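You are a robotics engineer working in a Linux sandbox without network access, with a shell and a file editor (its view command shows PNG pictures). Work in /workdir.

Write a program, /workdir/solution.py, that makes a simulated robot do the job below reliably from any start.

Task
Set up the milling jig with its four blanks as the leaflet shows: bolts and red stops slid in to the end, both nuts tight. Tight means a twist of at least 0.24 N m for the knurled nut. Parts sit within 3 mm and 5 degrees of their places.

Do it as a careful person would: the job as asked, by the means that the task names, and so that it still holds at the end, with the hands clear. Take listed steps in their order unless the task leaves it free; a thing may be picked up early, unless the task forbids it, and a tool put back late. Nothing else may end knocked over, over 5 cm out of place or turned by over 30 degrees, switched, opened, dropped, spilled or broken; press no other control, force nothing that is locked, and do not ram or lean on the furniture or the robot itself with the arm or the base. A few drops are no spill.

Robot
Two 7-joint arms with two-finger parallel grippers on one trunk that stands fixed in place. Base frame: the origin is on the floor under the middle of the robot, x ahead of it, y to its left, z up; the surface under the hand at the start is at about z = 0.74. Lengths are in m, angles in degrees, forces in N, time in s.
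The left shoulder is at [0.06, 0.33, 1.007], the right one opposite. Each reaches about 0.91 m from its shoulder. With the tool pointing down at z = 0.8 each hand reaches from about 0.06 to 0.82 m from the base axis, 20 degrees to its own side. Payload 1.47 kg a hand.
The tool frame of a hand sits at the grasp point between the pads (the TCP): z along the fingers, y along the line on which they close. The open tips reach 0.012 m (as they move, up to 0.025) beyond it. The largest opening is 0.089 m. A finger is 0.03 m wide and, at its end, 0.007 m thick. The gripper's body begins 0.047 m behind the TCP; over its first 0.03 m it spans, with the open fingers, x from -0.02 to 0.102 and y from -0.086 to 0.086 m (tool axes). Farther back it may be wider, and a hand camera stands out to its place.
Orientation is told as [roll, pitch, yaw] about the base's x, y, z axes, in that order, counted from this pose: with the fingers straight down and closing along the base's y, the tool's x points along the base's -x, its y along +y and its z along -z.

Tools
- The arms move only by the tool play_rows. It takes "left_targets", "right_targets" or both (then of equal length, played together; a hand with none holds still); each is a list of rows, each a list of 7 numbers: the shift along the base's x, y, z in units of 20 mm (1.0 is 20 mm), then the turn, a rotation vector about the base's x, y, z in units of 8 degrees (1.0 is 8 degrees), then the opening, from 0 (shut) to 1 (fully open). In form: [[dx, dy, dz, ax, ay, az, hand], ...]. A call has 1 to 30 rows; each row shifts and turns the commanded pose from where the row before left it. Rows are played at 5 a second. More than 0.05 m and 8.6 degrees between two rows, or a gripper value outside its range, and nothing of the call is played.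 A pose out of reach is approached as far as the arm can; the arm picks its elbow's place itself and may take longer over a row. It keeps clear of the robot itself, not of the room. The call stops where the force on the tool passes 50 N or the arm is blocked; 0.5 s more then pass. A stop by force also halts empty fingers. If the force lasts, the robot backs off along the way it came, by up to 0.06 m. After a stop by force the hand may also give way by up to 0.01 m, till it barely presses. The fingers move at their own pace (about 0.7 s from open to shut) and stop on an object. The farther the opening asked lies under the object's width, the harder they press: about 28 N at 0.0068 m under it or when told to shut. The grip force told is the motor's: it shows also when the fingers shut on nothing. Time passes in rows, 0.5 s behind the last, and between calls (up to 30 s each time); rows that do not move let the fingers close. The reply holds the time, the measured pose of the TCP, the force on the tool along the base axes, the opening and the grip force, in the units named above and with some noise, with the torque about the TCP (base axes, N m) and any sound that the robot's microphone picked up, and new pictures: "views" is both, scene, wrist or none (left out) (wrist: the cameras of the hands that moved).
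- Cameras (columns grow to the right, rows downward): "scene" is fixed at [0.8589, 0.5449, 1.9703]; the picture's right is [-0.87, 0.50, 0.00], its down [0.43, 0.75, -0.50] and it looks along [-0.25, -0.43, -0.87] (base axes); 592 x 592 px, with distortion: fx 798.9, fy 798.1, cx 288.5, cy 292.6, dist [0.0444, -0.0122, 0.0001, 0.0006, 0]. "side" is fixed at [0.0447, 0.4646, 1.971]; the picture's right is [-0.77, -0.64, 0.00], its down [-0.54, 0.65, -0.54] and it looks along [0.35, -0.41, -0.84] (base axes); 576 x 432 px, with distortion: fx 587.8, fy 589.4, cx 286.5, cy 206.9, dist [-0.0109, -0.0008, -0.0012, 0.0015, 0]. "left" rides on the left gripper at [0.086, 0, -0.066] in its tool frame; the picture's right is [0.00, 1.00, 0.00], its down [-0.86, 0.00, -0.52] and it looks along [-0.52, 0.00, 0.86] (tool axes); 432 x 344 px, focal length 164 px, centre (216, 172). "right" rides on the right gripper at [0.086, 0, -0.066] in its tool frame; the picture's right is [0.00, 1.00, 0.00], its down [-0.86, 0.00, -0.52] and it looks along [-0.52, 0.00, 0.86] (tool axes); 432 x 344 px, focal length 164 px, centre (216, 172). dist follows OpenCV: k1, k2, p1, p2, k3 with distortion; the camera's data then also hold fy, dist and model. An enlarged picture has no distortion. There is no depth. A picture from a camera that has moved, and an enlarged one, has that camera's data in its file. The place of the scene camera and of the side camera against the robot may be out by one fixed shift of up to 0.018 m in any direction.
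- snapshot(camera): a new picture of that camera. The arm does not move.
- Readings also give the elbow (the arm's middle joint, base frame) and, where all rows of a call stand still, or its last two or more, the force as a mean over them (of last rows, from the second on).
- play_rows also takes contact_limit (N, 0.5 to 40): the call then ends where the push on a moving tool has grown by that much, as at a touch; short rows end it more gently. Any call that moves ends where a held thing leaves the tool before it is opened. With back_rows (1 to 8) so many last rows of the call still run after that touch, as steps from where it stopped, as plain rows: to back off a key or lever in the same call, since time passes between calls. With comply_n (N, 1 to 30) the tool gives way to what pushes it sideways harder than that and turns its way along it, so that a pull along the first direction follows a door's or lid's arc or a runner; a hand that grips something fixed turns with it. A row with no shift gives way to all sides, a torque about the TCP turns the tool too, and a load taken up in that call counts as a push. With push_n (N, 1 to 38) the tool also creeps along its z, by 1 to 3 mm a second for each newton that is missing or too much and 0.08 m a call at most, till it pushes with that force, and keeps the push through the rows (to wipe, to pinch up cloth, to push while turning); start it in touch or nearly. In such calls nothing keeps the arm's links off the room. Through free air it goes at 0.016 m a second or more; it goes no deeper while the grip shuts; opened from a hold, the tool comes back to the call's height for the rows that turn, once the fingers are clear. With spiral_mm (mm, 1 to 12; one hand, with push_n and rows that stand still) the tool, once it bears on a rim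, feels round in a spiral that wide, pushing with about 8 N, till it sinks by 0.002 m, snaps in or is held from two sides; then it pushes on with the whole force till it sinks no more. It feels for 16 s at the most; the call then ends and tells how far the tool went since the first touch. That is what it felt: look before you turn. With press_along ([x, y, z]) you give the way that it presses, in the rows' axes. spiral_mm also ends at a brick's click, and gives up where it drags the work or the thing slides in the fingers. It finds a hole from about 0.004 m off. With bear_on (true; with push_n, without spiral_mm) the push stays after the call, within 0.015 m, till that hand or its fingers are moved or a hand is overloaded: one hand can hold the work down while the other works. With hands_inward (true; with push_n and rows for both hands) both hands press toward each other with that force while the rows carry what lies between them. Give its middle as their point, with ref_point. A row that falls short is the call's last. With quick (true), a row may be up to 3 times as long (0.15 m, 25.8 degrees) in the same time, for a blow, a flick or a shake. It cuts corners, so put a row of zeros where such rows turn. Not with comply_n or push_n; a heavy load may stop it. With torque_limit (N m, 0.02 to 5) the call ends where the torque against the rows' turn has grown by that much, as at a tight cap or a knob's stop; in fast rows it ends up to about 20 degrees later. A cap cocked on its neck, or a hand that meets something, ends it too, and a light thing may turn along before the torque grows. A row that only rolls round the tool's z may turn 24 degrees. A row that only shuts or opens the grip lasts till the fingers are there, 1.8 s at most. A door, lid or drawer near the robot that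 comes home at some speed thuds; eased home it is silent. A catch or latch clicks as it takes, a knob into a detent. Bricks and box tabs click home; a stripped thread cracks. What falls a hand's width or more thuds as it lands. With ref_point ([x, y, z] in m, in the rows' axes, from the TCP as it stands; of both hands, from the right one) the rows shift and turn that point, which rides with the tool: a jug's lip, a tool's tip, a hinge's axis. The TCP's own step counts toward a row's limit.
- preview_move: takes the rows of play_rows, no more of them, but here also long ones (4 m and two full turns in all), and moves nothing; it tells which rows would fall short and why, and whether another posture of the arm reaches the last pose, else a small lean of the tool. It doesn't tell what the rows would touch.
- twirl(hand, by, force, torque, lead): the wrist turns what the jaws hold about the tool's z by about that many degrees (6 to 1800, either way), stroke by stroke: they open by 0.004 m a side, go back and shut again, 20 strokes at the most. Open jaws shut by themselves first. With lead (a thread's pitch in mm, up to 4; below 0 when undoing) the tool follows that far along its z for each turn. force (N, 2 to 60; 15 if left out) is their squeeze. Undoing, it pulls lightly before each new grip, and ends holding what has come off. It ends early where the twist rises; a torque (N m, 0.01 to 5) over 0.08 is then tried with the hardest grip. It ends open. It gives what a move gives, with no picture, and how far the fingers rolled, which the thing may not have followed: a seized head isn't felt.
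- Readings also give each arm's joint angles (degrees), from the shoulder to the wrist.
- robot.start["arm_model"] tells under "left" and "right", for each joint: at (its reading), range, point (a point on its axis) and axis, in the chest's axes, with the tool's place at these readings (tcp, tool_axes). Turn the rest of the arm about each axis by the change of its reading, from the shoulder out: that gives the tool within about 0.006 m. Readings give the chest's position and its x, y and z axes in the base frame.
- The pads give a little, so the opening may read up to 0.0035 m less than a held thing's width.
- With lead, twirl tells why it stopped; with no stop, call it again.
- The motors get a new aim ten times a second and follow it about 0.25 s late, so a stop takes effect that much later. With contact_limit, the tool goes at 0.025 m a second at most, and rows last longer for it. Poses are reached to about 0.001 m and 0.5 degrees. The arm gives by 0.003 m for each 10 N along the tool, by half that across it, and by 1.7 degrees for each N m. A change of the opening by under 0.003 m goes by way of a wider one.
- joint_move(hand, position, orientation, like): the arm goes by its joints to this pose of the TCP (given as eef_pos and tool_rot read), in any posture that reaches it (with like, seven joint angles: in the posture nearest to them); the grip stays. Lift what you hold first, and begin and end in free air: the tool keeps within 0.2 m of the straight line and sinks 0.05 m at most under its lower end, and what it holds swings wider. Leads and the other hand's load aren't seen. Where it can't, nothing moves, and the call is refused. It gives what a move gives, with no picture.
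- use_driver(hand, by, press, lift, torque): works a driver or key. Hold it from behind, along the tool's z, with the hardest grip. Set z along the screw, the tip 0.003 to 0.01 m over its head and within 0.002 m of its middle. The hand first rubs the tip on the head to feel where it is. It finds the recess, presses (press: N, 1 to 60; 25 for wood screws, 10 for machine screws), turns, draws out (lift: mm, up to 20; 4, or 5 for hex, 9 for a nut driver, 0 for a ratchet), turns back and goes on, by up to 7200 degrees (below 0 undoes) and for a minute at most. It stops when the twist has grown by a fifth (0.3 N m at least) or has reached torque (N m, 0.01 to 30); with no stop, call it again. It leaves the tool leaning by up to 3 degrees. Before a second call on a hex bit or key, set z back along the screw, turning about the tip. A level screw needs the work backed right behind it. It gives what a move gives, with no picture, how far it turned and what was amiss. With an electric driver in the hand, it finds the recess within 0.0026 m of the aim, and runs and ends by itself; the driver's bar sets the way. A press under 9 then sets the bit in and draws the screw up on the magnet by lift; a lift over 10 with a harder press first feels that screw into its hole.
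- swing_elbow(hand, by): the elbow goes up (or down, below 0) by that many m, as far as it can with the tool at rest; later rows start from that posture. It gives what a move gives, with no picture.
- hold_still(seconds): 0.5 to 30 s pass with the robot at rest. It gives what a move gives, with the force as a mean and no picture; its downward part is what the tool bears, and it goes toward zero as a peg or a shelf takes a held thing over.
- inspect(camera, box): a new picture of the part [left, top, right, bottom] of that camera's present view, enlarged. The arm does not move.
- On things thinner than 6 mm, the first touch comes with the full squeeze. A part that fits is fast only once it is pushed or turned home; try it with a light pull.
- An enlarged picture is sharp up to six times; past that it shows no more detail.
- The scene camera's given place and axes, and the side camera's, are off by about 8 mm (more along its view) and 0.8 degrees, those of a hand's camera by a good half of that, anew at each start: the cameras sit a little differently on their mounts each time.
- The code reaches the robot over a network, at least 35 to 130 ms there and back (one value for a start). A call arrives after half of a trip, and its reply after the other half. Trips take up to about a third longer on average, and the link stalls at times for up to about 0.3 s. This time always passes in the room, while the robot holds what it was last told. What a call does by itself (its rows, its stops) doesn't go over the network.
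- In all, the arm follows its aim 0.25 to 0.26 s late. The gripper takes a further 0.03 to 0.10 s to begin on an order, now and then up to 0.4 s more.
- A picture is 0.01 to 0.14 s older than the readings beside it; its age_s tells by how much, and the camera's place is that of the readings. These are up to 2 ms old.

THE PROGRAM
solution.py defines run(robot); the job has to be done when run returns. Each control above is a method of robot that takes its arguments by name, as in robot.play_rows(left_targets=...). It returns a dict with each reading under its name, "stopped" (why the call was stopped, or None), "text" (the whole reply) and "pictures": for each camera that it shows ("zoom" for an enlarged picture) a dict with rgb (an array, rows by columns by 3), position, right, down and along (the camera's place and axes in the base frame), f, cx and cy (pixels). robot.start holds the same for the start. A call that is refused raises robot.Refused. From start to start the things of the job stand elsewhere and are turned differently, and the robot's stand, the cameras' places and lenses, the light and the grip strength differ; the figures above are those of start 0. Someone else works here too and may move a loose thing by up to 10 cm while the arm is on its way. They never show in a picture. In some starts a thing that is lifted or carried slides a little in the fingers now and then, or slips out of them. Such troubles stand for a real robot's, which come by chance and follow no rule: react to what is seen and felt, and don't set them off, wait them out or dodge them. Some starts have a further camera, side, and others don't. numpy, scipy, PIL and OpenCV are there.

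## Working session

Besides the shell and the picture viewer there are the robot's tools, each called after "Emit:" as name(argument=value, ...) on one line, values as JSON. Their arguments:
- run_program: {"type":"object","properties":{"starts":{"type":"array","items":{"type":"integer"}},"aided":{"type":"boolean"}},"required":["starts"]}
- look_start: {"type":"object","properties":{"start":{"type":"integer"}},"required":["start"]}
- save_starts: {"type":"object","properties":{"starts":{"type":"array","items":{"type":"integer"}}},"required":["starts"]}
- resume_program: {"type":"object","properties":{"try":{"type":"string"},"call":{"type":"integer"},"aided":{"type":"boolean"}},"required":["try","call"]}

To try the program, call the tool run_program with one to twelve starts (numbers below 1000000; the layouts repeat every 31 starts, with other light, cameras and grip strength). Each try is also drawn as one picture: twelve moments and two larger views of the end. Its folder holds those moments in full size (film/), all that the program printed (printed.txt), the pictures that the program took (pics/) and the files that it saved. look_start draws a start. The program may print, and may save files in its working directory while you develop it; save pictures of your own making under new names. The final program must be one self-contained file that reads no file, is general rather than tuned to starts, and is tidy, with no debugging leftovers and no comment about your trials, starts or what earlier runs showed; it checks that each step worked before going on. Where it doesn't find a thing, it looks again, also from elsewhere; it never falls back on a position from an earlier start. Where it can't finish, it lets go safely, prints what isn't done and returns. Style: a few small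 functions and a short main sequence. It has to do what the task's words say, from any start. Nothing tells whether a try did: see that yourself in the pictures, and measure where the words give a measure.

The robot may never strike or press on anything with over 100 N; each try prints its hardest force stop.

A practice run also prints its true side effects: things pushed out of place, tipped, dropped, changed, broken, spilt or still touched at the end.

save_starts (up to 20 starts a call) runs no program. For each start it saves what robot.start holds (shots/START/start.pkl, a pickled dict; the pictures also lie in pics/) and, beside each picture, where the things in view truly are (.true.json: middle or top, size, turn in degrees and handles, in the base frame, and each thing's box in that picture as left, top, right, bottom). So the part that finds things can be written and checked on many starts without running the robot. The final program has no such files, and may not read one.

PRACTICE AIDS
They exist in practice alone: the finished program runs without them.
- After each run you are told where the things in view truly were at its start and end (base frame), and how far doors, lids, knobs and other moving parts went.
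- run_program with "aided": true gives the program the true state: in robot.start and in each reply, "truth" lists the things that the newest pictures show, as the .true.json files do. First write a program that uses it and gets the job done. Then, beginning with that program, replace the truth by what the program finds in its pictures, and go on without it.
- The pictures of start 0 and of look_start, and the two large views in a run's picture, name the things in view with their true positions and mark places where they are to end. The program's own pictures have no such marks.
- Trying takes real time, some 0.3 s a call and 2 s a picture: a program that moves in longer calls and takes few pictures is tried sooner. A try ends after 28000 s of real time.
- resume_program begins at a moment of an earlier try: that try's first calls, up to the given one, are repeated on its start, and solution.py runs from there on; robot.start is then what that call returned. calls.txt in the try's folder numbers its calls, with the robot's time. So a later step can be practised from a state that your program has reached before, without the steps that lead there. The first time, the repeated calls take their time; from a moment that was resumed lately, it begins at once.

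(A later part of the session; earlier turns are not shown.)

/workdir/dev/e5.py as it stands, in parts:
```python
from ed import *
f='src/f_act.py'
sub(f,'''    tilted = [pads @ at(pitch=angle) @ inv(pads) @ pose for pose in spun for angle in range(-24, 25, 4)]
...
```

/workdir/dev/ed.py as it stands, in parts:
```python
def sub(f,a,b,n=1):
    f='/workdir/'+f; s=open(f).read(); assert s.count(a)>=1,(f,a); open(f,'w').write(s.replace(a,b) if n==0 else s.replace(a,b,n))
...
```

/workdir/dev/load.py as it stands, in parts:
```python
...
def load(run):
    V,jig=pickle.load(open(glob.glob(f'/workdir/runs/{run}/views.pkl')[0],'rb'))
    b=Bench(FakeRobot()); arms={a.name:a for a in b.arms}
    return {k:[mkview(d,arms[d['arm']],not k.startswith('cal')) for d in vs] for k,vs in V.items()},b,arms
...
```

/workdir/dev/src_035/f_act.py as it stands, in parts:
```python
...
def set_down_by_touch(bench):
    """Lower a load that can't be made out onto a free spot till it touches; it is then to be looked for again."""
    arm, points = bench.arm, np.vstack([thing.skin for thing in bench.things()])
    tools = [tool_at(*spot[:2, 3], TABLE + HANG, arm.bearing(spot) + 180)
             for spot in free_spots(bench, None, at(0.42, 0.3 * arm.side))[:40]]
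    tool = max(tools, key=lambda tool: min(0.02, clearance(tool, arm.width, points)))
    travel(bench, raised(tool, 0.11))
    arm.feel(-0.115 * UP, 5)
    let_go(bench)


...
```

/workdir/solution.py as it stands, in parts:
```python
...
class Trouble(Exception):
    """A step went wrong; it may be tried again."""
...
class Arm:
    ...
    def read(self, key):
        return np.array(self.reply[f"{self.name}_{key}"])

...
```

```bash
cd /workdir && grep -v '# DBG$' src/b_vision.py
```

```text
# ---------------------------------------------------------------- pictures

SLIDE = np.eye(6)[[0, 1]]
SLIDE_AND_TURN = np.eye(6)[[0, 1, 5]]
SHIFT_AND_TURN = np.eye(6)[[0, 1, 2, 5]]


class View:
    """A picture of a hand camera, with the hand's state at that moment."""

    def __init__(self, arm, picture, wide):
        self.arm, self.rgb, self.f, self.wide = arm, picture["rgb"], picture["f"], wide
        self.centre = np.array([picture["cx"], picture["cy"]]) - 0.5
        self.told = np.eye(4)
        axes = np.c_[picture["right"], picture["down"], picture["along"]]
        self.told[:3] = np.c_[Rotation.from_matrix(axes).as_matrix(), picture["position"]]
        self.bias = (self.told @ inv(LENS))[:3, 3] - arm.read("eef_pos")
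        self.fingers = finger(arm.opening) + [PALM]
        smooth = cv2.GaussianBlur(self.rgb.astype(np.float32), (0, 0), 0.7)
        if wide:
            arm.wood = wood_colour(smooth, arm.wood)
        self.image = smooth / arm.wood
        self.fields = {}

    @property
    def pose(self):
        return self.arm.unbias @ self.told @ self.arm.mount

    def project(self, points):
        """Pixels of points, and how they move (column, row) for each m along the base axes."""
        pose = self.pose
        local = (points - pose[:3, 3]) @ pose[:3, :3]
        depth = np.maximum(local[:, 2:], 1e-3)
        flat = local[:, :2] / depth
        slope = (pose[:3, :2].T - flat[:, :, None] * pose[:3, 2]) * (self.f / depth)[:, :, None]
        return flat * self.f + self.centre, slope

    def behind_fingers(self, points):
        to_tool = LENS @ inv(self.arm.unbias @ self.told)
        local, eye = apply(to_tool, points), apply(to_tool, self.pose[:3, 3])
        mirror = np.where(local[:, 1:2] < 0, [1, -1, 1], 1)
        return hidden(self.fingers, local * mirror, eye * mirror, -0.0008)

    def edges(self, shape, pose, others=()):
        """A shape's edges in view: points, pixels, normals, and the pixels' slopes."""
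        eye = self.pose[:3, 3]
        edges = shape.edges(apply(inv(pose), eye))
        points = apply(pose, edges[:, :3])
        pixels, slope = self.project(points)
        along = np.einsum("nij,nj->ni", slope, edges[:, 3:] @ pose[:3, :3].T)
        normals = along[:, ::-1] * [1, -1] / (norm(along, axis=1)[:, None] + 1e-9)
        seen = ((pixels > 3) & (pixels < np.array(self.rgb.shape[1::-1]) - 4)).all(1)
        seen &= norm(along, axis=1) > 0.25 * norm(slope[:, 0], axis=1)
        seen &= ~self.behind_fingers(points)
        for other in others:
            if apart(other.pose, pose) < 0.3:
                seen &= ~other.hides(points, eye, 0.001)
        return points[seen], pixels[seen], normals[seen], slope[seen]

    def shows(self, thing, others):
        """Whether enough of a thing would be seen, and from near enough, to judge it."""
        eye = self.pose[:3, 3]
        if apart(self.pose, thing.pose) > 1.3 * (eye[2] - TABLE):
            return False
        whole = thing.shape.edges(apply(inv(thing.pose), eye))
        return len(self.edges(thing.shape, thing.pose, others)[0]) > 0.5 * len(whole)

    @cached_property
    def shade(self):
        return np.log(self.image + 0.3)

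    def field(self, blur):
        """Edge strength (0 to 1) and doubled edge angle at each pixel, as one complex number."""
        blur = round(max(blur, 0.5) * 2) / 2
        if blur not in self.fields:
            gx, gy = (cv2.Sobel(self.shade, -1, *order, scale=1 / 8) for order in ((1, 0), (0, 1)))
            strength = (gx * gx + gy * gy).sum(2) + 0.03 ** 2
            pair = np.dstack([(gx * gx - gy * gy).sum(2), 2 * (gx * gy).sum(2)]) / strength[..., None]
            pair = cv2.GaussianBlur(pair, (0, 0), blur)
            self.fields[blur] = pair[..., 0] + 1j * pair[..., 1]
        return self.fields[blur]

    @cached_property
    def nearby(self):
        """For each of twelve directions of an edge's normal, how strong an edge lies near each pixel."""
        disc = cv2.getStructuringElement(cv2.MORPH_ELLIPSE, (11, 11))
        strengths = (np.maximum(0, (self.field(0) * np.exp(-1j * np.pi * k / 6)).real) for k in range(12))
        return np.array([cv2.GaussianBlur(cv2.dilate(strength, disc), (0, 0), 1.7) for strength in strengths])

    def shifted(self, points, pixels, slope, shifts):
        """The rows and columns at which points are seen after each of these shifts."""
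        axis, eye = self.pose[:3, 2:].T
        farther = 1 + np.outer(1 / ((points - eye) @ axis), shifts @ axis)
        columns, rows = np.rint(pixels[:, :, None] + slope @ shifts.T / farther[:, None]).astype(int).swapaxes(0, 1)
        return rows.clip(0, self.rgb.shape[0] - 1), columns.clip(0, self.rgb.shape[1] - 1)

    def nearest_edges(self, pixels, normals, reach):
        """How far along each normal the picture has an edge, and whether it has one."""
        steps = np.arange(-reach - 1, reach + 1.1, 0.5)
        spots = pixels[:, None, None] + normals[:, None, None] * steps[:, None, None]
        spots = spots + (normals[:, ::-1] * [1, -1])[:, None, None] * np.array([-1, 0, 1])[:, None]
        where = spots[..., 1], spots[..., 0]
        profile = np.dstack([map_coordinates(self.shade[..., c], where, order=1, mode="nearest").mean(2)
                             for c in range(3)])
        strength, steps = norm(profile[:, 2:] - profile[:, :-2], axis=2), steps[1:-1]
        a, b, c = strength[:, :-2], strength[:, 1:-1], strength[:, 2:]
        merit = np.where((b >= a) & (b >= c) & (b > 0.02), b ** 0.5 * np.exp(-(steps[1:-1] / reach) ** 2), 0)
        best = np.arange(len(pixels)), merit.argmax(1)
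        fine = 0.25 * (a - c)[best] / np.minimum((a - 2 * b + c)[best], -1e-9)
        return steps[1:-1][best[1]] + np.clip(fine, -0.25, 0.25), merit[best] > 0

    @cached_property
    def colours(self):
        """For each colour, how much each pixel has it (0 to 1), times and beside the pixel's weight."""
        r, g, b = self.shade.transpose(2, 0, 1)
        warm, green, light = r - b, g - (r + b) / 2, self.image.mean(2)
        blue, red = ramp(-warm, 0.5, 0.65), ramp(-green, 0.1, 0.2) * ramp(warm, -0.3, -0.1)
        shares = {"blue": blue, "red": red, "yellow": ramp(green, 0.06, 0.14),
                  "bronze": ramp(warm, 0.06, 0.2) * (1 - red),
                  "metal": np.maximum(ramp(-warm, 0.12, 0.26), ramp(-light, -0.45, -0.3)) * (1 - blue) * (1 - red)}
        rows, columns = np.mgrid[:light.shape[0]:4, :light.shape[1]:4]
        rays = np.c_[(np.c_[columns.ravel(), rows.ravel()] - self.centre) / self.f, np.ones(rows.size)]
        steep = ramp(-rays @ self.pose[2, :3] / norm(rays, axis=1), 0.4, 1) ** 3
        weight = (steep * ~self.behind_fingers(apply(self.pose, rays))).reshape(rows.shape)
        weight = cv2.resize(cv2.erode(weight, np.ones((3, 3))), light.shape[::-1])
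        return {name: np.dstack([share * weight, weight]).astype(np.float32) for name, share in shares.items()}


def wood_colour(image, before):
    """The table's colour in a picture, or the earlier one where too little of the table shows."""
    pixels = image[:200:3, ::3].reshape(-1, 3)
    r, g, b = (pixels / (pixels.sum(1, keepdims=True) + 1)).T
    wood = (abs(r - b - 0.17) < 0.09) & (abs(g - (r + b) / 2) < 0.03) & (pixels.sum(1) > 90)
    return np.median(pixels[wood], axis=0) if wood.mean() > 0.1 else before


def robust_solve(slopes, misses, scale, damping):
    """Least squares in which misses well beyond the scale count less and less."""
    step = np.zeros(slopes.shape[1])
    for _ in range(8):
        weighted = slopes.T / (1 + ((misses - slopes @ step) / scale) ** 2)
        step = np.linalg.solve(weighted @ slopes + np.diag(damping), weighted @ misses)
    return step


def edge_misses(view, shape, pose, reach, others=()):
    """Points of a shape's edges, how their pixels move across the edge, and the pixels they miss it by."""
    points, pixels, normals, slope = view.edges(shape, pose, others)
    misses, found = view.nearest_edges(pixels, normals, reach)
    return points[found], np.einsum("ni,nij->nj", normals, slope)[found], misses[found]


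def twist_slopes(points, gradients, centre):
    return np.hstack([gradients, np.cross(points - centre, gradients)])


def refine(views, shape, pose, freedom, others=(), reaches=(6, 4, 3, 2, 2)):
    """Move a pose within the given twists till the shape's edges lie on those of the pictures."""
    for reach in reaches:
        points, gradients, misses = (np.concatenate(column) for column in
                                     zip(*(edge_misses(view, shape, pose, reach, others) for view in views)))
        slopes = twist_slopes(points, gradients, pose[:3, 3]) @ freedom.T
        damping = 100 + 1e5 * (freedom[:, :3] ** 2).sum(1)
        pose = twisted(pose, robust_solve(slopes, misses, reach / 4, damping) @ freedom)
    return pose


def agreement(views, shape, pose, shifts, blur, others=()):
    """For each shift of the pose: how well the pictures' edges agree with the shape's (0 to 1)."""
    total, count = np.zeros(len(shifts)), 20
    for view in views:
        points, pixels, normals, slope = view.edges(shape, pose, others)
        field = view.field(blur * view.f / norm(pose[:3, 3] - view.told[:3, 3]))
        total += ((normals @ [1, -1j]) ** 2 @ field[view.shifted(points, pixels, slope, shifts)]).real
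        count += len(points)
    return total / count


def likeness(views, shape, pose, shifts):
    """Like agreement, but quicker, and it bears with a pose that is only roughly right."""
    total, count = np.zeros(len(shifts)), 5
    for view in views:
        points, pixels, normals, slope = (column[::4] for column in view.edges(shape, pose))
        directions = np.rint(np.angle(normals @ [1, 1j]) * 12 / np.pi).astype(int) % 12
        total += view.nearby[(directions[:, None], *view.shifted(points, pixels, slope, shifts))].sum(0)
        count += len(points)
    return total / count


def quality(views, shape, pose, others=()):
    return agreement(views, shape, pose, np.zeros((1, 3)), 0, others)[0]


def worst_quality(views, thing, others):
    return min(quality([view], thing.shape, thing.pose, others) for view in views)


def search(views, shape, poses, axes, span, step, others=()):
    """The best few of these poses, each shifted by up to the span along the two axes."""
    grid = np.array(list(product(spaced(-span, span, step), repeat=2))) @ axes
    scores = np.array([agreement(views, shape, pose, grid, step / 2, others) for pose in poses])
    return [at(*grid[scores[i].argmax()]) @ poses[i] for i in np.argsort(-scores.max(1))[:3]]


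def best_fit(views, shape, poses, freedom, others, reaches=(6, 4, 3, 2, 2)):
    """The best of these poses once each is refined, and the quality of that fit."""
    fits = [refine(views, shape, pose, freedom, others, reaches) for pose in poses]
    return max(((pose, quality(views, shape, pose, others)) for pose in fits), key=lambda fit: fit[1])


def locate(views, shape, guess, span, turns=(0,), others=(), step=0.001):
    """The pose of a thing that rests near the guess, and the quality of that fit."""
    middle = Thing(shape, guess).middle
    poses = [at(*middle, turn) @ at(*-middle) @ guess for turn in turns]
    freedom = SLIDE_AND_TURN if shape.period or tilt(guess) > 20 else SLIDE
    return best_fit(views, shape, search(views, shape, poses, SLIDE[:, :3], span, step, others), freedom, others)


def locate_anyhow(views, shape, point, others):
    """The pose of a thing that lies or leans in any way near this point."""
    grid = np.array(list(product(*(spaced(-span, span, 0.005) for span in (0.04, 0.04, 0.03)))))
    poses = [at(*point) @ attitude for attitude in shape.attitudes]
    scores = np.array([likeness(views, shape, pose, grid) for pose in poses])
    poses = [at(*grid[scores[i].argmax()]) @ poses[i] for i in np.argsort(-scores.max(1))[:10]]
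    for _ in range(2):
        pose = best_fit(views, shape, poses, np.eye(6), others, reaches=(9, 7, 5, 4, 3, 2, 2))[0]
        poses = [pose @ at(yaw=spin) for spin in range(0, shape.period or 1, 20)]
    return pose


def spot_jig(view, guess, turns):
    """The jig's pose as one picture shows it, and the quality of that fit."""
    pose = locate([view], JIG_TOP, guess, 0.03, turns, step=0.004)[0]
    pose = refine([view], JIG_TOP, pose, SHIFT_AND_TURN, reaches=(8, 5, 3, 2))
    return pose, quality([view], JIG_TOP, pose)


def adjust(arms, jig, sightings, scale):
    """Correct the cameras' mounts and the jig's pose, which is the answer, by what its edges miss."""
    slopes = []
    for view, points, gradients, _ in sightings:
        mount = twist_slopes(points, gradients, view.pose[:3, 3]) @ np.kron(np.eye(2), view.pose[:3, :3])
        slopes.append(np.hstack([-mount * (view.arm is arm) for arm in arms]
                                + [twist_slopes(points, gradients, jig[:3, 3]) @ SLIDE_AND_TURN.T]))
    misses = np.concatenate([sighting[3] for sighting in sightings])
    step = robust_solve(np.vstack(slopes), misses, scale, ([1e5] * 3 + [1e4] * 3) * 2 + [1e5, 1e5, 1e3])
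    for arm, twist in zip(arms, (step[:6], step[6:12])):
        arm.mount = arm.mount @ twisted(np.eye(4), twist)
    return twisted(jig, step[12:] @ SLIDE_AND_TURN)


def calibrate(arms, views, jig):
    """Find how the cameras sit on their mounts; the answer is the jig's exact pose."""
    rough = []
    for view in views:
        pose, score = spot_jig(view, jig, (0,))
        points, pixels, normals, slope = view.edges(JIG_TOP, jig)
        misses = ((view.project(apply(pose @ inv(jig), points))[0] - pixels) * normals).sum(1)
        if score > 0.5:
            rough.append((view, points, np.einsum("ni,nij->nj", normals, slope), misses))
    if rough:
        jig = adjust(arms, jig, rough, 5)
        for reach in (8, 6, 4, 3, 2, 2):
            jig = adjust(arms, jig, [(view, *edge_misses(view, JIG_TOP, jig, reach)) for view in views], reach / 4)
    return jig


# ---------------------------------------------------------------- the table seen from above

CELL, CORNER, CELLS = 0.002, np.array([0.15, -0.8]), (480, 800)


def layer(views, colour, z):
    """How much of a colour the pictures show at each cell of the level plane at this height."""
    total = 0
    for view in views:
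        camera = view.pose
        plane = np.c_[[0, CELL, 0], [CELL, 0, 0], np.r_[CORNER, z] - camera[:3, 3]]
        lens = np.array([[view.f, 0, view.centre[0]], [0, view.f, view.centre[1]], [0, 0, 1]])
        total = total + cv2.warpPerspective(view.colours[colour], lens @ camera[:3, :3].T @ plane, CELLS[::-1],
                                            flags=cv2.INTER_LINEAR | cv2.WARP_INVERSE_MAP)
    return total[..., 0] / (total[..., 1] + 0.01)


def stencil(points, rim):
    """A filter that answers 1 where a colour fills the outline of these points and no more."""
    half = int(abs(points[:, :2]).max() / CELL) + rim + 2
    inside = np.zeros((2 * half + 1,) * 2, np.uint8)
    inside[tuple(np.rint(points[:, :2] / CELL).astype(int).T + half)] = 1
    inside = cv2.morphologyEx(inside, cv2.MORPH_CLOSE, np.ones((7, 7), np.uint8))
    disc = cv2.getStructuringElement(cv2.MORPH_ELLIPSE, (2 * rim + 1,) * 2)
    around = cv2.dilate(inside, disc) - inside
    return (inside / inside.sum() - around / around.sum()).astype(np.float32)


def blobs(shares, points, turns, rim, count):
    """The places (x, y, turn, score) where the outline of these points best fits a layer."""
    scores = np.array([cv2.filter2D(shares, -1, stencil(apply(at(yaw=turn), points), rim)) for turn in turns])
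    best = scores.max(0)
    peaks = np.argwhere((best == maximum_filter(best, 11)) & (best > 0.1))
    peaks = peaks[np.argsort(-best[tuple(peaks.T)])[:count]]
    return [(*(CORNER + CELL * peak), turns[scores[:, peak[0], peak[1]].argmax()], best[tuple(peak)])
            for peak in peaks]
```

```bash
cd /workdir/dev && cat > e62.py <<'EOF'
from ed import *
sub('src/f_act.py','''    tool = max(tools, key=lambda tool: min(0.02''','''    if not tools:
        raise Trouble(f"there is no free spot for the {arm.load.shape.name}")
    tool = max(tools, key=lambda tool: min(0.02''')
EOF
python e62.py; cd .. && ./build.sh final && awk 'length>120' solution.py | wc -l && grep -n -E "DBG|\blog2?\(|dump\(|pickle|open\(|KEEP|save_state|truth|trial|start [0-9]|run [0-9]" solution.py; python - <<'EOF'
import ast,builtins,re
src=open('/workdir/solution.py').read(); t=ast.parse(src)
names={n.id for n in ast.walk(t) if isinstance(n,ast.Name) and isinstance(n.ctx,ast.Load)}
attrs={n.attr for n in ast.walk(t) if isinstance(n,ast.Attribute)}
defs={n.name for n in ast.walk(t) if isinstance(n,(ast.FunctionDef,ast.ClassDef))}
stores={n.id for n in ast.walk(t) if isinstance(n,ast.Name) and isinstance(n.ctx,ast.Store)}|{a.arg for a in ast.walk(t) if isinstance(a,ast.arg)}|{h.name for h in ast.walk(t) if isinstance(h,ast.ExceptHandler) and h.name}
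imps={a.asname or a.name for n in ast.walk(t) if isinstance(n,(ast.Import,ast.ImportFrom)) for a in n.names}
print('undefined',names-defs-stores-imps-set(dir(builtins)))
print('unused',(defs|imps|stores)-names-attrs)
for f in ast.walk(t):
    if isinstance(f,ast.FunctionDef):
        L={n.id for n in ast.walk(f) if isinstance(n,ast.Name) and isinstance(n.ctx,ast.Load)}
        St={n.id for n in ast.walk(f) if isinstance(n,ast.Name) and isinstance(n.ctx,ast.Store)}|{a.arg for a in f.args.args}
        if St-L-{'_','self'}: print(f.name,St-L)
        if f.end_lineno-f.lineno>26: print('long',f.name,f.end_lineno-f.lineno)
EOF
grep -n "#" solution.py | grep -v -- "-----" | sed -E 's/^([0-9]+):.*#/\1 #/' | cut -c1-110 | head -60
```

```text
 1993 11599 91292 solution.py
0
390:        return np.log(self.image + 0.3)
1273:    def is_open(stroke):
1284:    return sorted((shift for shift in shifts if bench.is_over_table(part.middle + 2 * shift) and is_open(shift)),
undefined set()
unused {'_', '__init__', 'run'}
edges {'eye'}
pinches {'up'}
170 # further edges: bores and chamfers
171 # it looks the same after this turn about z; 0 if it is round
173 # the height at which its colour shows best from above
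174 # x and z of the fingertips when it is held
175 # its width there: along y, then along x
176 # pitch and roll of each way in which it can lie
177 # let go with this tilt, it falls flat by itself
178 # of the points that stand for its skin
279 # The jig's frame: on the table under the middle of the row of bores, x along the slots.
314 # a hand's camera in its tool frame
661 # correct its camera's place, in its own and in base axes
662 # the table's colour in its camera
663 # the thing held, posed in the tool frame
664 # from the pose read to the pose commanded
665 # the poses at which it came to grief
703 # there the wrist would hang low
895 # the one at work; the other waits at home
897 # in vain, one after the other
898 # parts as they would stand on spots that proved not to be free
967 # air between each finger and a part before the grip
968 # the width that stands for shut fingers
969 # all but the leaflet is lower than this
970 # of the empty fingers under the TCP
971 # more room than this is no better
972 # less room will do after each move spent on a seat
974 # lean, and shift along the pads
975 # of the hand at a toppled part
976 # cost, that shift, and depth
997 # the tool in the part's frame
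1000 # of the part in its seat
1364 # N m, for a nut; less each time, as a weak grip slips
1365 # mm, of its thread
1366 # it stands this far over its seat where its thread begins
1367 # once started, it is still loose after this turn
1368 # the least and most that a bolt's end can be off in x and y
1601 # the shoulder joint lags a little
1797 # they go along with the loose bolt
1957 # it lifts off, so it is taken again like a loose part
```

Emit:
run_program(starts=[21,22,23,24,25,26,27,28,29,30])

```text
start 21: the program ran to its end; ended at 1270 s after 522 calls; force stops 0; side effects: none; picture: runs/036_start21/film.png
truly, at the start (base frame, m): bronze liner middle [0.424, -0.02, 0.757], turned 83.0 degrees; flanged blank middle [0.731, 0.308, 0.771], turned -94.0 degrees; bronze liner middle [0.606, 0.263, 0.757], turned -88.0 degrees; flanged blank middle [0.417, 0.075, 0.771], turned 10.0 degrees; bronze liner middle [0.51, 0.277, 0.757], turned -82.0 degrees; flanged blank middle [0.344, 0.19, 0.771], turned -66.0 degrees; bronze liner middle [0.478, 0.39, 0.757], turned 16.0 degrees; flanged blank middle [0.695, 0.06, 0.771], turned -111.0 degrees; slot bolt middle [0.688, -0.326, 0.79], turned -78.0 degrees; slot stop middle [0.706, -0.225, 0.76], turned 127.0 degrees; bridge clamp middle [0.815, -0.359, 0.747], turned -32.0 degrees; thick washer middle [0.445, -0.48, 0.744], turned 90.0 degrees; slot bolt middle [0.669, -0.43, 0.79], turned -61.0 degrees; slot stop middle [0.503, -0.421, 0.76], turned -78.0 degrees; bridge clamp middle [0.433, -0.246, 0.747], turned 130.0 degrees; thick washer middle [0.55, -0.561, 0.744], turned 176.0 degrees
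truly, at the end (base frame, m): bronze liner middle [0.591, -0.235, 0.777], turned 83.0 degrees; flanged blank middle [0.591, -0.055, 0.791], turned -124.0 degrees; bronze liner middle [0.59, 0.035, 0.777], turned -118.0 degrees; flanged blank middle [0.591, -0.234, 0.791], turned 0.0 degrees; bronze liner middle [0.59, -0.055, 0.777], turned -113.0 degrees; flanged blank middle [0.59, -0.145, 0.791], turned -96.0 degrees; bronze liner middle [0.59, -0.145, 0.777], turned -44.0 degrees; flanged blank middle [0.59, 0.035, 0.791], turned -121.0 degrees; slot bolt middle [0.59, -0.01, 0.811], turned -92.0 degrees; slot stop middle [0.553, -0.01, 0.78], turned -91.0 degrees; bridge clamp middle [0.59, -0.19, 0.829], turned -90.0 degrees; thick washer middle [0.589, -0.01, 0.84], turned 142.0 degrees; slot bolt middle [0.59, -0.19, 0.811], turned -94.0 degrees; slot stop middle [0.553, -0.19, 0.78], turned -91.0 degrees; bridge clamp middle [0.589, -0.01, 0.829], turned 90.0 degrees; thick washer middle [0.59, -0.19, 0.84], turned -147.0 degrees
Trouble: the way to a blank is not as planned
The jig is set up.

start 22: the program ran to its end; ended at 1320 s after 528 calls; force stops 0; side effects: none; picture: runs/036_start22/film.png
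truly, at the start (base frame, m): bronze liner middle [0.437, 0.43, 0.757], turned 172.0 degrees; flanged blank middle [0.605, -0.005, 0.771], turned -102.0 degrees; bronze liner middle [0.521, 0.451, 0.757], turned -26.0 degrees; flanged blank middle [0.607, 0.194, 0.771], turned -84.0 degrees; bronze liner middle [0.401, 0.2, 0.757], turned -151.0 degrees; flanged blank middle [0.523, 0.305, 0.771], turned 119.0 degrees; bronze liner middle [0.561, 0.533, 0.757], turned 41.0 degrees; flanged blank middle [0.667, 0.376, 0.771], turned -56.0 degrees; slot bolt middle [0.551, -0.148, 0.79], turned -94.0 degrees; slot stop middle [0.657, -0.07, 0.76], turned -82.0 degrees; bridge clamp middle [0.7, -0.293, 0.747], turned 94.0 degrees; thick washer middle [0.45, -0.494, 0.744], turned 138.0 degrees; slot bolt middle [0.521, -0.273, 0.79], turned -117.0 degrees; slot stop middle [0.509, -0.202, 0.76], turned -66.0 degrees; bridge clamp middle [0.357, -0.095, 0.747], turned 76.0 degrees; thick washer middle [0.425, -0.033, 0.744], turned -169.0 degrees
truly, at the end (base frame, m): bronze liner middle [0.54, 0.095, 0.777], turned 119.0 degrees; flanged blank middle [0.54, -0.086, 0.791], turned -112.0 degrees; bronze liner middle [0.54, -0.085, 0.777], turned -88.0 degrees; flanged blank middle [0.54, 0.185, 0.791], turned -94.0 degrees; bronze liner middle [0.54, 0.004, 0.777], turned -166.0 degrees; flanged blank middle [0.54, 0.095, 0.791], turned 89.0 degrees; bronze liner middle [0.54, 0.185, 0.777], turned 64.0 degrees; flanged blank middle [0.54, 0.004, 0.791], turned -96.0 degrees; slot bolt middle [0.54, -0.04, 0.811], turned -92.0 degrees; slot stop middle [0.502, 0.14, 0.78], turned -90.0 degrees; bridge clamp middle [0.539, -0.04, 0.829], turned 89.0 degrees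; thick washer middle [0.538, 0.14, 0.84], turned -155.0 degrees; slot bolt middle [0.539, 0.14, 0.811], turned -93.0 degrees; slot stop middle [0.503, -0.04, 0.78], turned -91.0 degrees; bridge clamp middle [0.538, 0.14, 0.829], turned 89.0 degrees; thick washer middle [0.539, -0.04, 0.84], turned -169.0 degrees
The jig is set up.

start 23: the program ran to its end; ended at 1323 s after 562 calls; force stops 0; side effects: none; picture: runs/036_start23/film.png
truly, at the start (base frame, m): bronze liner middle [0.496, -0.015, 0.757], turned 131.0 degrees; flanged blank middle [0.713, -0.02, 0.771], turned -9.0 degrees; bronze liner middle [0.536, 0.29, 0.757], turned -87.0 degrees; flanged blank middle [0.626, 0.073, 0.771], turned -139.0 degrees; bronze liner middle [0.79, 0.082, 0.757], turned 141.0 degrees; flanged blank middle [0.717, -0.153, 0.771], turned -146.0 degrees; bronze liner middle [0.441, 0.065, 0.757], turned -8.0 degrees; flanged blank middle [0.689, 0.258, 0.771], turned -21.0 degrees; slot bolt middle [0.665, -0.417, 0.79], turned -90.0 degrees; slot stop middle [0.719, -0.294, 0.76], turned -129.0 degrees; bridge clamp middle [0.454, -0.152, 0.747], turned -105.0 degrees; thick washer middle [0.891, -0.444, 0.744], turned 72.0 degrees; slot bolt middle [0.73, -0.446, 0.79], turned -74.0 degrees; slot stop middle [0.754, -0.503, 0.76], turned 145.0 degrees; bridge clamp middle [0.398, -0.426, 0.747], turned 115.0 degrees; thick washer middle [0.764, -0.578, 0.744], turned 167.0 degrees
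truly, at the end (base frame, m): bronze liner middle [0.641, -0.285, 0.777], turned 140.0 degrees; flanged blank middle [0.641, -0.195, 0.791], turned -49.0 degrees; bronze liner middle [0.64, -0.105, 0.777], turned -115.0 degrees; flanged blank middle [0.641, -0.105, 0.791], turned -159.0 degrees; bronze liner middle [0.641, -0.015, 0.777], turned 135.0 degrees; flanged blank middle [0.641, -0.285, 0.791], turned -126.0 degrees; bronze liner middle [0.641, -0.195, 0.777], turned -9.0 degrees; flanged blank middle [0.641, -0.014, 0.791], turned -51.0 degrees; slot bolt middle [0.64, -0.06, 0.811], turned -94.0 degrees; slot stop middle [0.603, -0.24, 0.78], turned -90.0 degrees; bridge clamp middle [0.64, -0.06, 0.829], turned -90.0 degrees; thick washer middle [0.64, -0.24, 0.84], turned 85.0 degrees; slot bolt middle [0.64, -0.24, 0.811], turned -94.0 degrees; slot stop middle [0.603, -0.06, 0.78], turned -91.0 degrees; bridge clamp middle [0.639, -0.24, 0.829], turned 90.0 degrees; thick washer middle [0.64, -0.06, 0.84], turned -154.0 degrees
The jig is set up.

start 24: the program ran to its end; ended at 1324 s after 551 calls; force stops 0; side effects: none; picture: runs/036_start24/film.png
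truly, at the start (base frame, m): bronze liner middle [0.558, 0.402, 0.757], turned 149.0 degrees; flanged blank middle [0.68, 0.19, 0.771], turned 148.0 degrees; bronze liner middle [0.374, 0.476, 0.757], turned 42.0 degrees; flanged blank middle [0.661, 0.027, 0.771], turned -23.0 degrees; bronze liner middle [0.806, 0.265, 0.757], turned 20.0 degrees; flanged blank middle [0.444, 0.394, 0.771], turned -8.0 degrees; bronze liner middle [0.681, 0.279, 0.757], turned 66.0 degrees; flanged blank middle [0.454, 0.215, 0.771], turned -167.0 degrees; slot bolt middle [0.669, -0.193, 0.79], turned -80.0 degrees; slot stop middle [0.57, -0.225, 0.76], turned -69.0 degrees; bridge clamp middle [0.762, -0.299, 0.747], turned 59.0 degrees; thick washer middle [0.582, -0.446, 0.744], turned 146.0 degrees; slot bolt middle [0.69, -0.327, 0.79], turned -57.0 degrees; slot stop middle [0.674, -0.24, 0.76], turned -93.0 degrees; bridge clamp middle [0.466, -0.173, 0.747], turned -89.0 degrees; thick washer middle [0.695, -0.07, 0.744], turned 46.0 degrees
truly, at the end (base frame, m): bronze liner middle [0.59, -0.135, 0.777], turned 89.0 degrees; flanged blank middle [0.591, 0.135, 0.791], turned 137.0 degrees; bronze liner middle [0.59, -0.045, 0.777], turned -34.0 degrees; flanged blank middle [0.591, -0.045, 0.791], turned -33.0 degrees; bronze liner middle [0.59, 0.135, 0.777], turned 0.0 degrees; flanged blank middle [0.59, 0.045, 0.791], turned -48.0 degrees; bronze liner middle [0.59, 0.045, 0.777], turned 35.0 degrees; flanged blank middle [0.591, -0.135, 0.791], turned 172.0 degrees; slot bolt middle [0.59, 0.09, 0.811], turned -94.0 degrees; slot stop middle [0.553, -0.09, 0.78], turned -91.0 degrees; bridge clamp middle [0.589, -0.089, 0.829], turned 89.0 degrees;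 thick washer middle [0.589, 0.09, 0.84], turned -163.0 degrees; slot bolt middle [0.59, -0.089, 0.811], turned -92.0 degrees; slot stop middle [0.553, 0.09, 0.78], turned -91.0 degrees; bridge clamp middle [0.589, 0.09, 0.829], turned -91.0 degrees; thick washer middle [0.589, -0.089, 0.84], turned 44.0 degrees
The jig is set up.

start 25: the program ran to its end; ended at 1159 s after 489 calls; force stops 0; side effects: none; picture: runs/036_start25/film.png
truly, at the start (base frame, m): bronze liner middle [0.327, 0.306, 0.757], turned 160.0 degrees; flanged blank middle [0.643, -0.03, 0.771], turned 162.0 degrees; bronze liner middle [0.313, 0.136, 0.757], turned -64.0 degrees; flanged blank middle [0.407, 0.451, 0.771], turned 158.0 degrees; bronze liner middle [0.458, 0.24, 0.757], turned -66.0 degrees; flanged blank middle [0.402, 0.096, 0.771], turned 129.0 degrees; bronze liner middle [0.52, 0.319, 0.757], turned -110.0 degrees; flanged blank middle [0.606, 0.19, 0.771], turned 101.0 degrees; slot bolt middle [0.628, -0.167, 0.79], turned -61.0 degrees; slot stop middle [0.568, -0.204, 0.76], turned -70.0 degrees; bridge clamp middle [0.461, -0.305, 0.747], turned 46.0 degrees; thick washer middle [0.449, -0.524, 0.744], turned -99.0 degrees; slot bolt middle [0.64, -0.301, 0.79], turned -76.0 degrees; slot stop middle [0.62, -0.254, 0.76], turned -75.0 degrees; bridge clamp middle [0.698, -0.329, 0.747], turned -81.0 degrees; thick washer middle [0.761, -0.233, 0.744], turned 31.0 degrees
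truly, at the end (base frame, m): bronze liner middle [0.54, 0.045, 0.777], turned 130.0 degrees; flanged blank middle [0.54, -0.135, 0.791], turned 152.0 degrees; bronze liner middle [0.54, -0.135, 0.777], turned -49.0 degrees; flanged blank middle [0.54, 0.045, 0.791], turned 106.0 degrees; bronze liner middle [0.54, 0.134, 0.777], turned -76.0 degrees; flanged blank middle [0.54, -0.046, 0.791], turned 119.0 degrees; bronze liner middle [0.54, -0.045, 0.777], turned -154.0 degrees; flanged blank middle [0.541, 0.134, 0.791], turned 91.0 degrees; slot bolt middle [0.54, -0.09, 0.811], turned -94.0 degrees; slot stop middle [0.502, 0.09, 0.78], turned -91.0 degrees; bridge clamp middle [0.539, 0.09, 0.829], turned 90.0 degrees; thick washer middle [0.539, 0.09, 0.84], turned -28.0 degrees; slot bolt middle [0.539, 0.09, 0.811], turned -94.0 degrees; slot stop middle [0.503, -0.09, 0.78], turned -91.0 degrees; bridge clamp middle [0.539, -0.09, 0.829], turned -90.0 degrees; thick washer middle [0.539, -0.09, 0.84], turned 51.0 degrees
Trouble: the right hand no longer finds a blank where it was
Trouble: the way to a stop is not as planned
Trouble: a nut slipped out of the right hand
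The jig is set up.

start 26: the program ran to its end; ended at 1392 s after 562 calls; force stops 0; side effects: none; picture: runs/036_start26/film.png
truly, at the start (base frame, m): bronze liner middle [0.593, 0.301, 0.757], turned 8.0 degrees; flanged blank middle [0.726, -0.006, 0.771], turned 3.0 degrees; bronze liner middle [0.398, 0.125, 0.757], turned -21.0 degrees; flanged blank middle [0.416, 0.409, 0.771], turned 74.0 degrees; bronze liner middle [0.703, 0.443, 0.757], turned 3.0 degrees; flanged blank middle [0.701, 0.343, 0.771], turned 5.0 degrees; bronze liner middle [0.453, 0.328, 0.757], turned 13.0 degrees; flanged blank middle [0.71, 0.183, 0.771], turned 100.0 degrees; slot bolt middle [0.72, -0.183, 0.79], turned -88.0 degrees; slot stop middle [0.775, -0.12, 0.76], turned 80.0 degrees; bridge clamp middle [0.503, -0.172, 0.747], turned -173.0 degrees; thick washer middle [0.661, -0.457, 0.744], turned -28.0 degrees; slot bolt middle [0.605, -0.322, 0.79], turned -90.0 degrees; slot stop middle [0.508, -0.26, 0.76], turned -30.0 degrees; bridge clamp middle [0.763, -0.367, 0.747], turned -35.0 degrees; thick washer middle [0.685, -0.238, 0.744], turned 137.0 degrees
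truly, at the end (base frame, m): bronze liner middle [0.64, 0.046, 0.777], turned -25.0 degrees; flanged blank middle [0.641, -0.135, 0.791], turned 27.0 degrees; bronze liner middle [0.64, -0.135, 0.777], turned -30.0 degrees; flanged blank middle [0.64, -0.044, 0.791], turned -175.0 degrees; bronze liner middle [0.64, 0.135, 0.777], turned -35.0 degrees; flanged blank middle [0.641, 0.046, 0.791], turned -26.0 degrees; bronze liner middle [0.64, -0.044, 0.777], turned -27.0 degrees; flanged blank middle [0.641, 0.135, 0.791], turned 89.0 degrees; slot bolt middle [0.64, 0.09, 0.811], turned -94.0 degrees; slot stop middle [0.603, -0.09, 0.78], turned -91.0 degrees; bridge clamp middle [0.639, 0.091, 0.829], turned -90.0 degrees; thick washer middle [0.639, 0.091, 0.84], turned 16.0 degrees; slot bolt middle [0.639, -0.09, 0.811], turned -93.0 degrees; slot stop middle [0.603, 0.09, 0.78], turned -91.0 degrees; bridge clamp middle [0.639, -0.09, 0.829], turned -90.0 degrees; thick washer middle [0.639, -0.09, 0.84], turned 146.0 degrees
Trouble: a liner slipped out of the left hand
The jig is set up.

start 27: the program ran to its end; ended at 916 s after 466 calls; force stops 0; side effects: none; picture: runs/036_start27/film.png
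truly, at the start (base frame, m): bronze liner middle [0.447, 0.035, 0.757], turned 144.0 degrees; flanged blank middle [0.706, 0.089, 0.771], turned 115.0 degrees; bronze liner middle [0.673, 0.429, 0.757], turned -46.0 degrees; flanged blank middle [0.747, 0.211, 0.771], turned -112.0 degrees; bronze liner middle [0.609, 0.241, 0.757], turned -139.0 degrees; flanged blank middle [0.563, 0.525, 0.771], turned -19.0 degrees; bronze liner middle [0.527, 0.322, 0.757], turned -72.0 degrees; flanged blank middle [0.801, 0.347, 0.771], turned -21.0 degrees; slot bolt middle [0.801, -0.157, 0.79], turned -92.0 degrees; slot stop middle [0.714, -0.053, 0.76], turned 136.0 degrees; bridge clamp middle [0.698, -0.399, 0.747], turned 105.0 degrees; thick washer middle [0.908, -0.268, 0.744], turned 87.0 degrees; slot bolt middle [0.739, -0.232, 0.79], turned -66.0 degrees; slot stop middle [0.625, -0.209, 0.76], turned -80.0 degrees; bridge clamp middle [0.425, -0.424, 0.747], turned -79.0 degrees; thick washer middle [0.56, -0.272, 0.744], turned 79.0 degrees
truly, at the end (base frame, m): bronze liner middle [0.64, -0.135, 0.777], turned 143.0 degrees; flanged blank middle [0.641, -0.046, 0.791], turned 95.0 degrees; bronze liner middle [0.64, 0.045, 0.777], turned -87.0 degrees; flanged blank middle [0.64, 0.044, 0.791], turned -132.0 degrees; bronze liner middle [0.64, 0.135, 0.777], turned -149.0 degrees; flanged blank middle [0.64, -0.135, 0.791], turned -89.0 degrees; bronze liner middle [0.64, -0.045, 0.777], turned -110.0 degrees; flanged blank middle [0.641, 0.135, 0.791], turned -51.0 degrees; slot bolt middle [0.64, -0.09, 0.81], turned -90.0 degrees; slot stop middle [0.604, -0.09, 0.78], turned -90.0 degrees; bridge clamp middle [0.64, 0.09, 0.829], turned 90.0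 degrees; thick washer middle [0.928, -0.294, 0.744], turned 98.0 degrees; slot bolt middle [0.64, 0.09, 0.81], turned -90.0 degrees; slot stop middle [0.604, 0.09, 0.78], turned -90.0 degrees; bridge clamp middle [0.641, -0.089, 0.829], turned -90.0 degrees; thick washer middle [0.641, 0.091, 0.84], turned 108.0 degrees
Trouble: the right hand could only push a washer
Trouble: the right hand could only push a washer
Trouble: no hand gets at a washer
Trouble: no hand gets at a washer
Trouble: no hand gets at a washer
Trouble: no hand gets at a washer
Trouble: no hand gets at a washer
Trouble: no hand gets at a washer
Trouble: no hand gets at a washer
Trouble: no hand gets at a washer
Trouble: no hand gets at a washer
Trouble: no hand gets at a washer
Trouble: no hand gets at a washer
Trouble: no hand gets at a washer
Trouble: no hand gets at a washer
Trouble: no hand gets at a washer
Trouble: no hand gets at a washer
Trouble: no hand gets at a washer
Not done, as no hand gets at a washer. Still to be mounted: washer, nut, nut.

start 28: the program ran to its end; ended at 1238 s after 510 calls; force stops 0; side effects: none; picture: runs/036_start28/film.png
truly, at the start (base frame, m): bronze liner middle [0.411, 0.132, 0.757], turned 39.0 degrees; flanged blank middle [0.696, -0.017, 0.771], turned -108.0 degrees; bronze liner middle [0.574, 0.398, 0.757], turned -177.0 degrees; flanged blank middle [0.41, 0.288, 0.771], turned -13.0 degrees; bronze liner middle [0.696, 0.384, 0.757], turned 113.0 degrees; flanged blank middle [0.582, 0.205, 0.771], turned 14.0 degrees; bronze liner middle [0.491, 0.341, 0.757], turned 55.0 degrees; flanged blank middle [0.69, 0.087, 0.771], turned 88.0 degrees; slot bolt middle [0.732, -0.219, 0.79], turned -69.0 degrees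; slot stop middle [0.498, -0.237, 0.76], turned -59.0 degrees; bridge clamp middle [0.683, -0.136, 0.747], turned 1.0 degrees; thick washer middle [0.632, -0.281, 0.744], turned 169.0 degrees; slot bolt middle [0.671, -0.218, 0.79], turned -76.0 degrees; slot stop middle [0.468, -0.29, 0.76], turned -78.0 degrees; bridge clamp middle [0.813, -0.264, 0.747], turned 114.0 degrees; thick washer middle [0.585, -0.432, 0.744], turned 113.0 degrees
truly, at the end (base frame, m): bronze liner middle [0.59, -0.135, 0.777], turned 29.0 degrees; flanged blank middle [0.591, -0.135, 0.791], turned -128.0 degrees; bronze liner middle [0.59, -0.046, 0.777], turned 134.0 degrees; flanged blank middle [0.591, -0.046, 0.791], turned -43.0 degrees; bronze liner middle [0.59, 0.135, 0.777], turned 83.0 degrees; flanged blank middle [0.59, 0.135, 0.791], turned 14.0 degrees; bronze liner middle [0.59, 0.045, 0.777], turned 24.0 degrees; flanged blank middle [0.591, 0.045, 0.791], turned 83.0 degrees; slot bolt middle [0.59, -0.09, 0.811], turned -92.0 degrees; slot stop middle [0.553, 0.09, 0.78], turned -91.0 degrees; bridge clamp middle [0.59, 0.09, 0.829], turned 90.0 degrees; thick washer middle [0.589, -0.09, 0.84], turned 156.0 degrees; slot bolt middle [0.59, 0.09, 0.811], turned -94.0 degrees; slot stop middle [0.553, -0.09, 0.78], turned -90.0 degrees; bridge clamp middle [0.589, -0.09, 0.829], turned 90.0 degrees; thick washer middle [0.59, 0.09, 0.84], turned 161.0 degrees
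Trouble: a stop slipped out of the right hand
Trouble: a washer slipped out of the right hand
The jig is set up.

start 29: the program ran to its end; ended at 1278 s after 515 calls; force stops 0; side effects: none; picture: runs/036_start29/film.png
truly, at the start (base frame, m): bronze liner middle [0.566, 0.073, 0.757], turned -8.0 degrees; flanged blank middle [0.417, 0.09, 0.771], turned -24.0 degrees; bronze liner middle [0.533, 0.277, 0.757], turned 47.0 degrees; flanged blank middle [0.587, 0.17, 0.771], turned 170.0 degrees; bronze liner middle [0.652, 0.381, 0.757], turned -174.0 degrees; flanged blank middle [0.821, 0.139, 0.771], turned 162.0 degrees; bronze liner middle [0.724, 0.219, 0.757], turned -104.0 degrees; flanged blank middle [0.745, 0.303, 0.771], turned 46.0 degrees; slot bolt middle [0.724, -0.371, 0.79], turned -82.0 degrees; slot stop middle [0.712, -0.199, 0.76], turned 61.0 degrees; bridge clamp middle [0.481, -0.238, 0.747], turned 156.0 degrees; thick washer middle [0.766, -0.157, 0.744], turned -10.0 degrees; slot bolt middle [0.75, -0.429, 0.79], turned -73.0 degrees; slot stop middle [0.607, -0.356, 0.76], turned -63.0 degrees; bridge clamp middle [0.481, -0.354, 0.747], turned 135.0 degrees; thick washer middle [0.805, -0.462, 0.744], turned -7.0 degrees
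truly, at the end (base frame, m): bronze liner middle [0.64, -0.285, 0.777], turned -27.0 degrees; flanged blank middle [0.64, -0.285, 0.791], turned -34.0 degrees; bronze liner middle [0.64, -0.105, 0.777], turned 22.0 degrees; flanged blank middle [0.641, -0.195, 0.791], turned 130.0 degrees; bronze liner middle [0.64, -0.015, 0.777], turned 146.0 degrees; flanged blank middle [0.641, -0.015, 0.791], turned 142.0 degrees; bronze liner middle [0.64, -0.195, 0.777], turned -124.0 degrees; flanged blank middle [0.641, -0.105, 0.791], turned 6.0 degrees; slot bolt middle [0.639, -0.06, 0.811], turned -94.0 degrees; slot stop middle [0.602, -0.06, 0.78], turned -91.0 degrees; bridge clamp middle [0.639, -0.239, 0.829], turned 90.0 degrees; thick washer middle [0.638, -0.06, 0.84], turned -1.0 degrees; slot bolt middle [0.64, -0.24, 0.811], turned -94.0 degrees; slot stop middle [0.603, -0.24, 0.78], turned -91.0 degrees; bridge clamp middle [0.638, -0.059, 0.829], turned 89.0 degrees; thick washer middle [0.639, -0.239, 0.84], turned 13.0 degrees
Trouble: the left hand no longer finds a liner where it was
The jig is set up.

start 30: the program ran to its end; ended at 1213 s after 534 calls; force stops 0; side effects: none; picture: runs/036_start30/film.png
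truly, at the start (base frame, m): bronze liner middle [0.438, -0.094, 0.757], turned 90.0 degrees; flanged blank middle [0.594, 0.266, 0.771], turned 113.0 degrees; bronze liner middle [0.435, -0.01, 0.757], turned -163.0 degrees; flanged blank middle [0.352, 0.379, 0.771], turned -116.0 degrees; bronze liner middle [0.79, 0.375, 0.757], turned -180.0 degrees; flanged blank middle [0.656, 0.071, 0.771], turned -155.0 degrees; bronze liner middle [0.462, 0.552, 0.757], turned 28.0 degrees; flanged blank middle [0.488, 0.214, 0.771], turned 75.0 degrees; slot bolt middle [0.633, -0.271, 0.79], turned -58.0 degrees; slot stop middle [0.592, -0.218, 0.76], turned -84.0 degrees; bridge clamp middle [0.671, -0.048, 0.747], turned 127.0 degrees; thick washer middle [0.437, -0.257, 0.744], turned 176.0 degrees; slot bolt middle [0.703, -0.325, 0.79], turned -91.0 degrees; slot stop middle [0.542, -0.393, 0.76], turned 138.0 degrees; bridge clamp middle [0.46, -0.364, 0.747], turned 11.0 degrees; thick washer middle [0.599, -0.327, 0.744], turned -180.0 degrees
truly, at the end (base frame, m): bronze liner middle [0.59, -0.045, 0.777], turned 107.0 degrees; flanged blank middle [0.59, -0.046, 0.791], turned 83.0 degrees; bronze liner middle [0.591, -0.135, 0.777], turned -133.0 degrees; flanged blank middle [0.591, -0.135, 0.791], turned -172.0 degrees; bronze liner middle [0.59, 0.135, 0.777], turned 151.0 degrees; flanged blank middle [0.591, 0.045, 0.791], turned -165.0 degrees; bronze liner middle [0.591, 0.045, 0.777], turned 48.0 degrees; flanged blank middle [0.59, 0.134, 0.791], turned 65.0 degrees; slot bolt middle [0.59, -0.09, 0.811], turned -94.0 degrees; slot stop middle [0.553, -0.09, 0.78], turned -91.0 degrees; bridge clamp middle [0.589, -0.09, 0.829], turned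 90.0 degrees; thick washer middle [0.589, -0.09, 0.84], turned -177.0 degrees; slot bolt middle [0.59, 0.09, 0.811], turned -94.0 degrees; slot stop middle [0.552, 0.09, 0.78], turned -90.0 degrees; bridge clamp middle [0.589, 0.091, 0.829], turned 90.0 degrees; thick washer middle [0.589, 0.091, 0.84], turned -140.0 degrees
Trouble: the right hand no longer holds a liner as it took it
The jig is set up.
```

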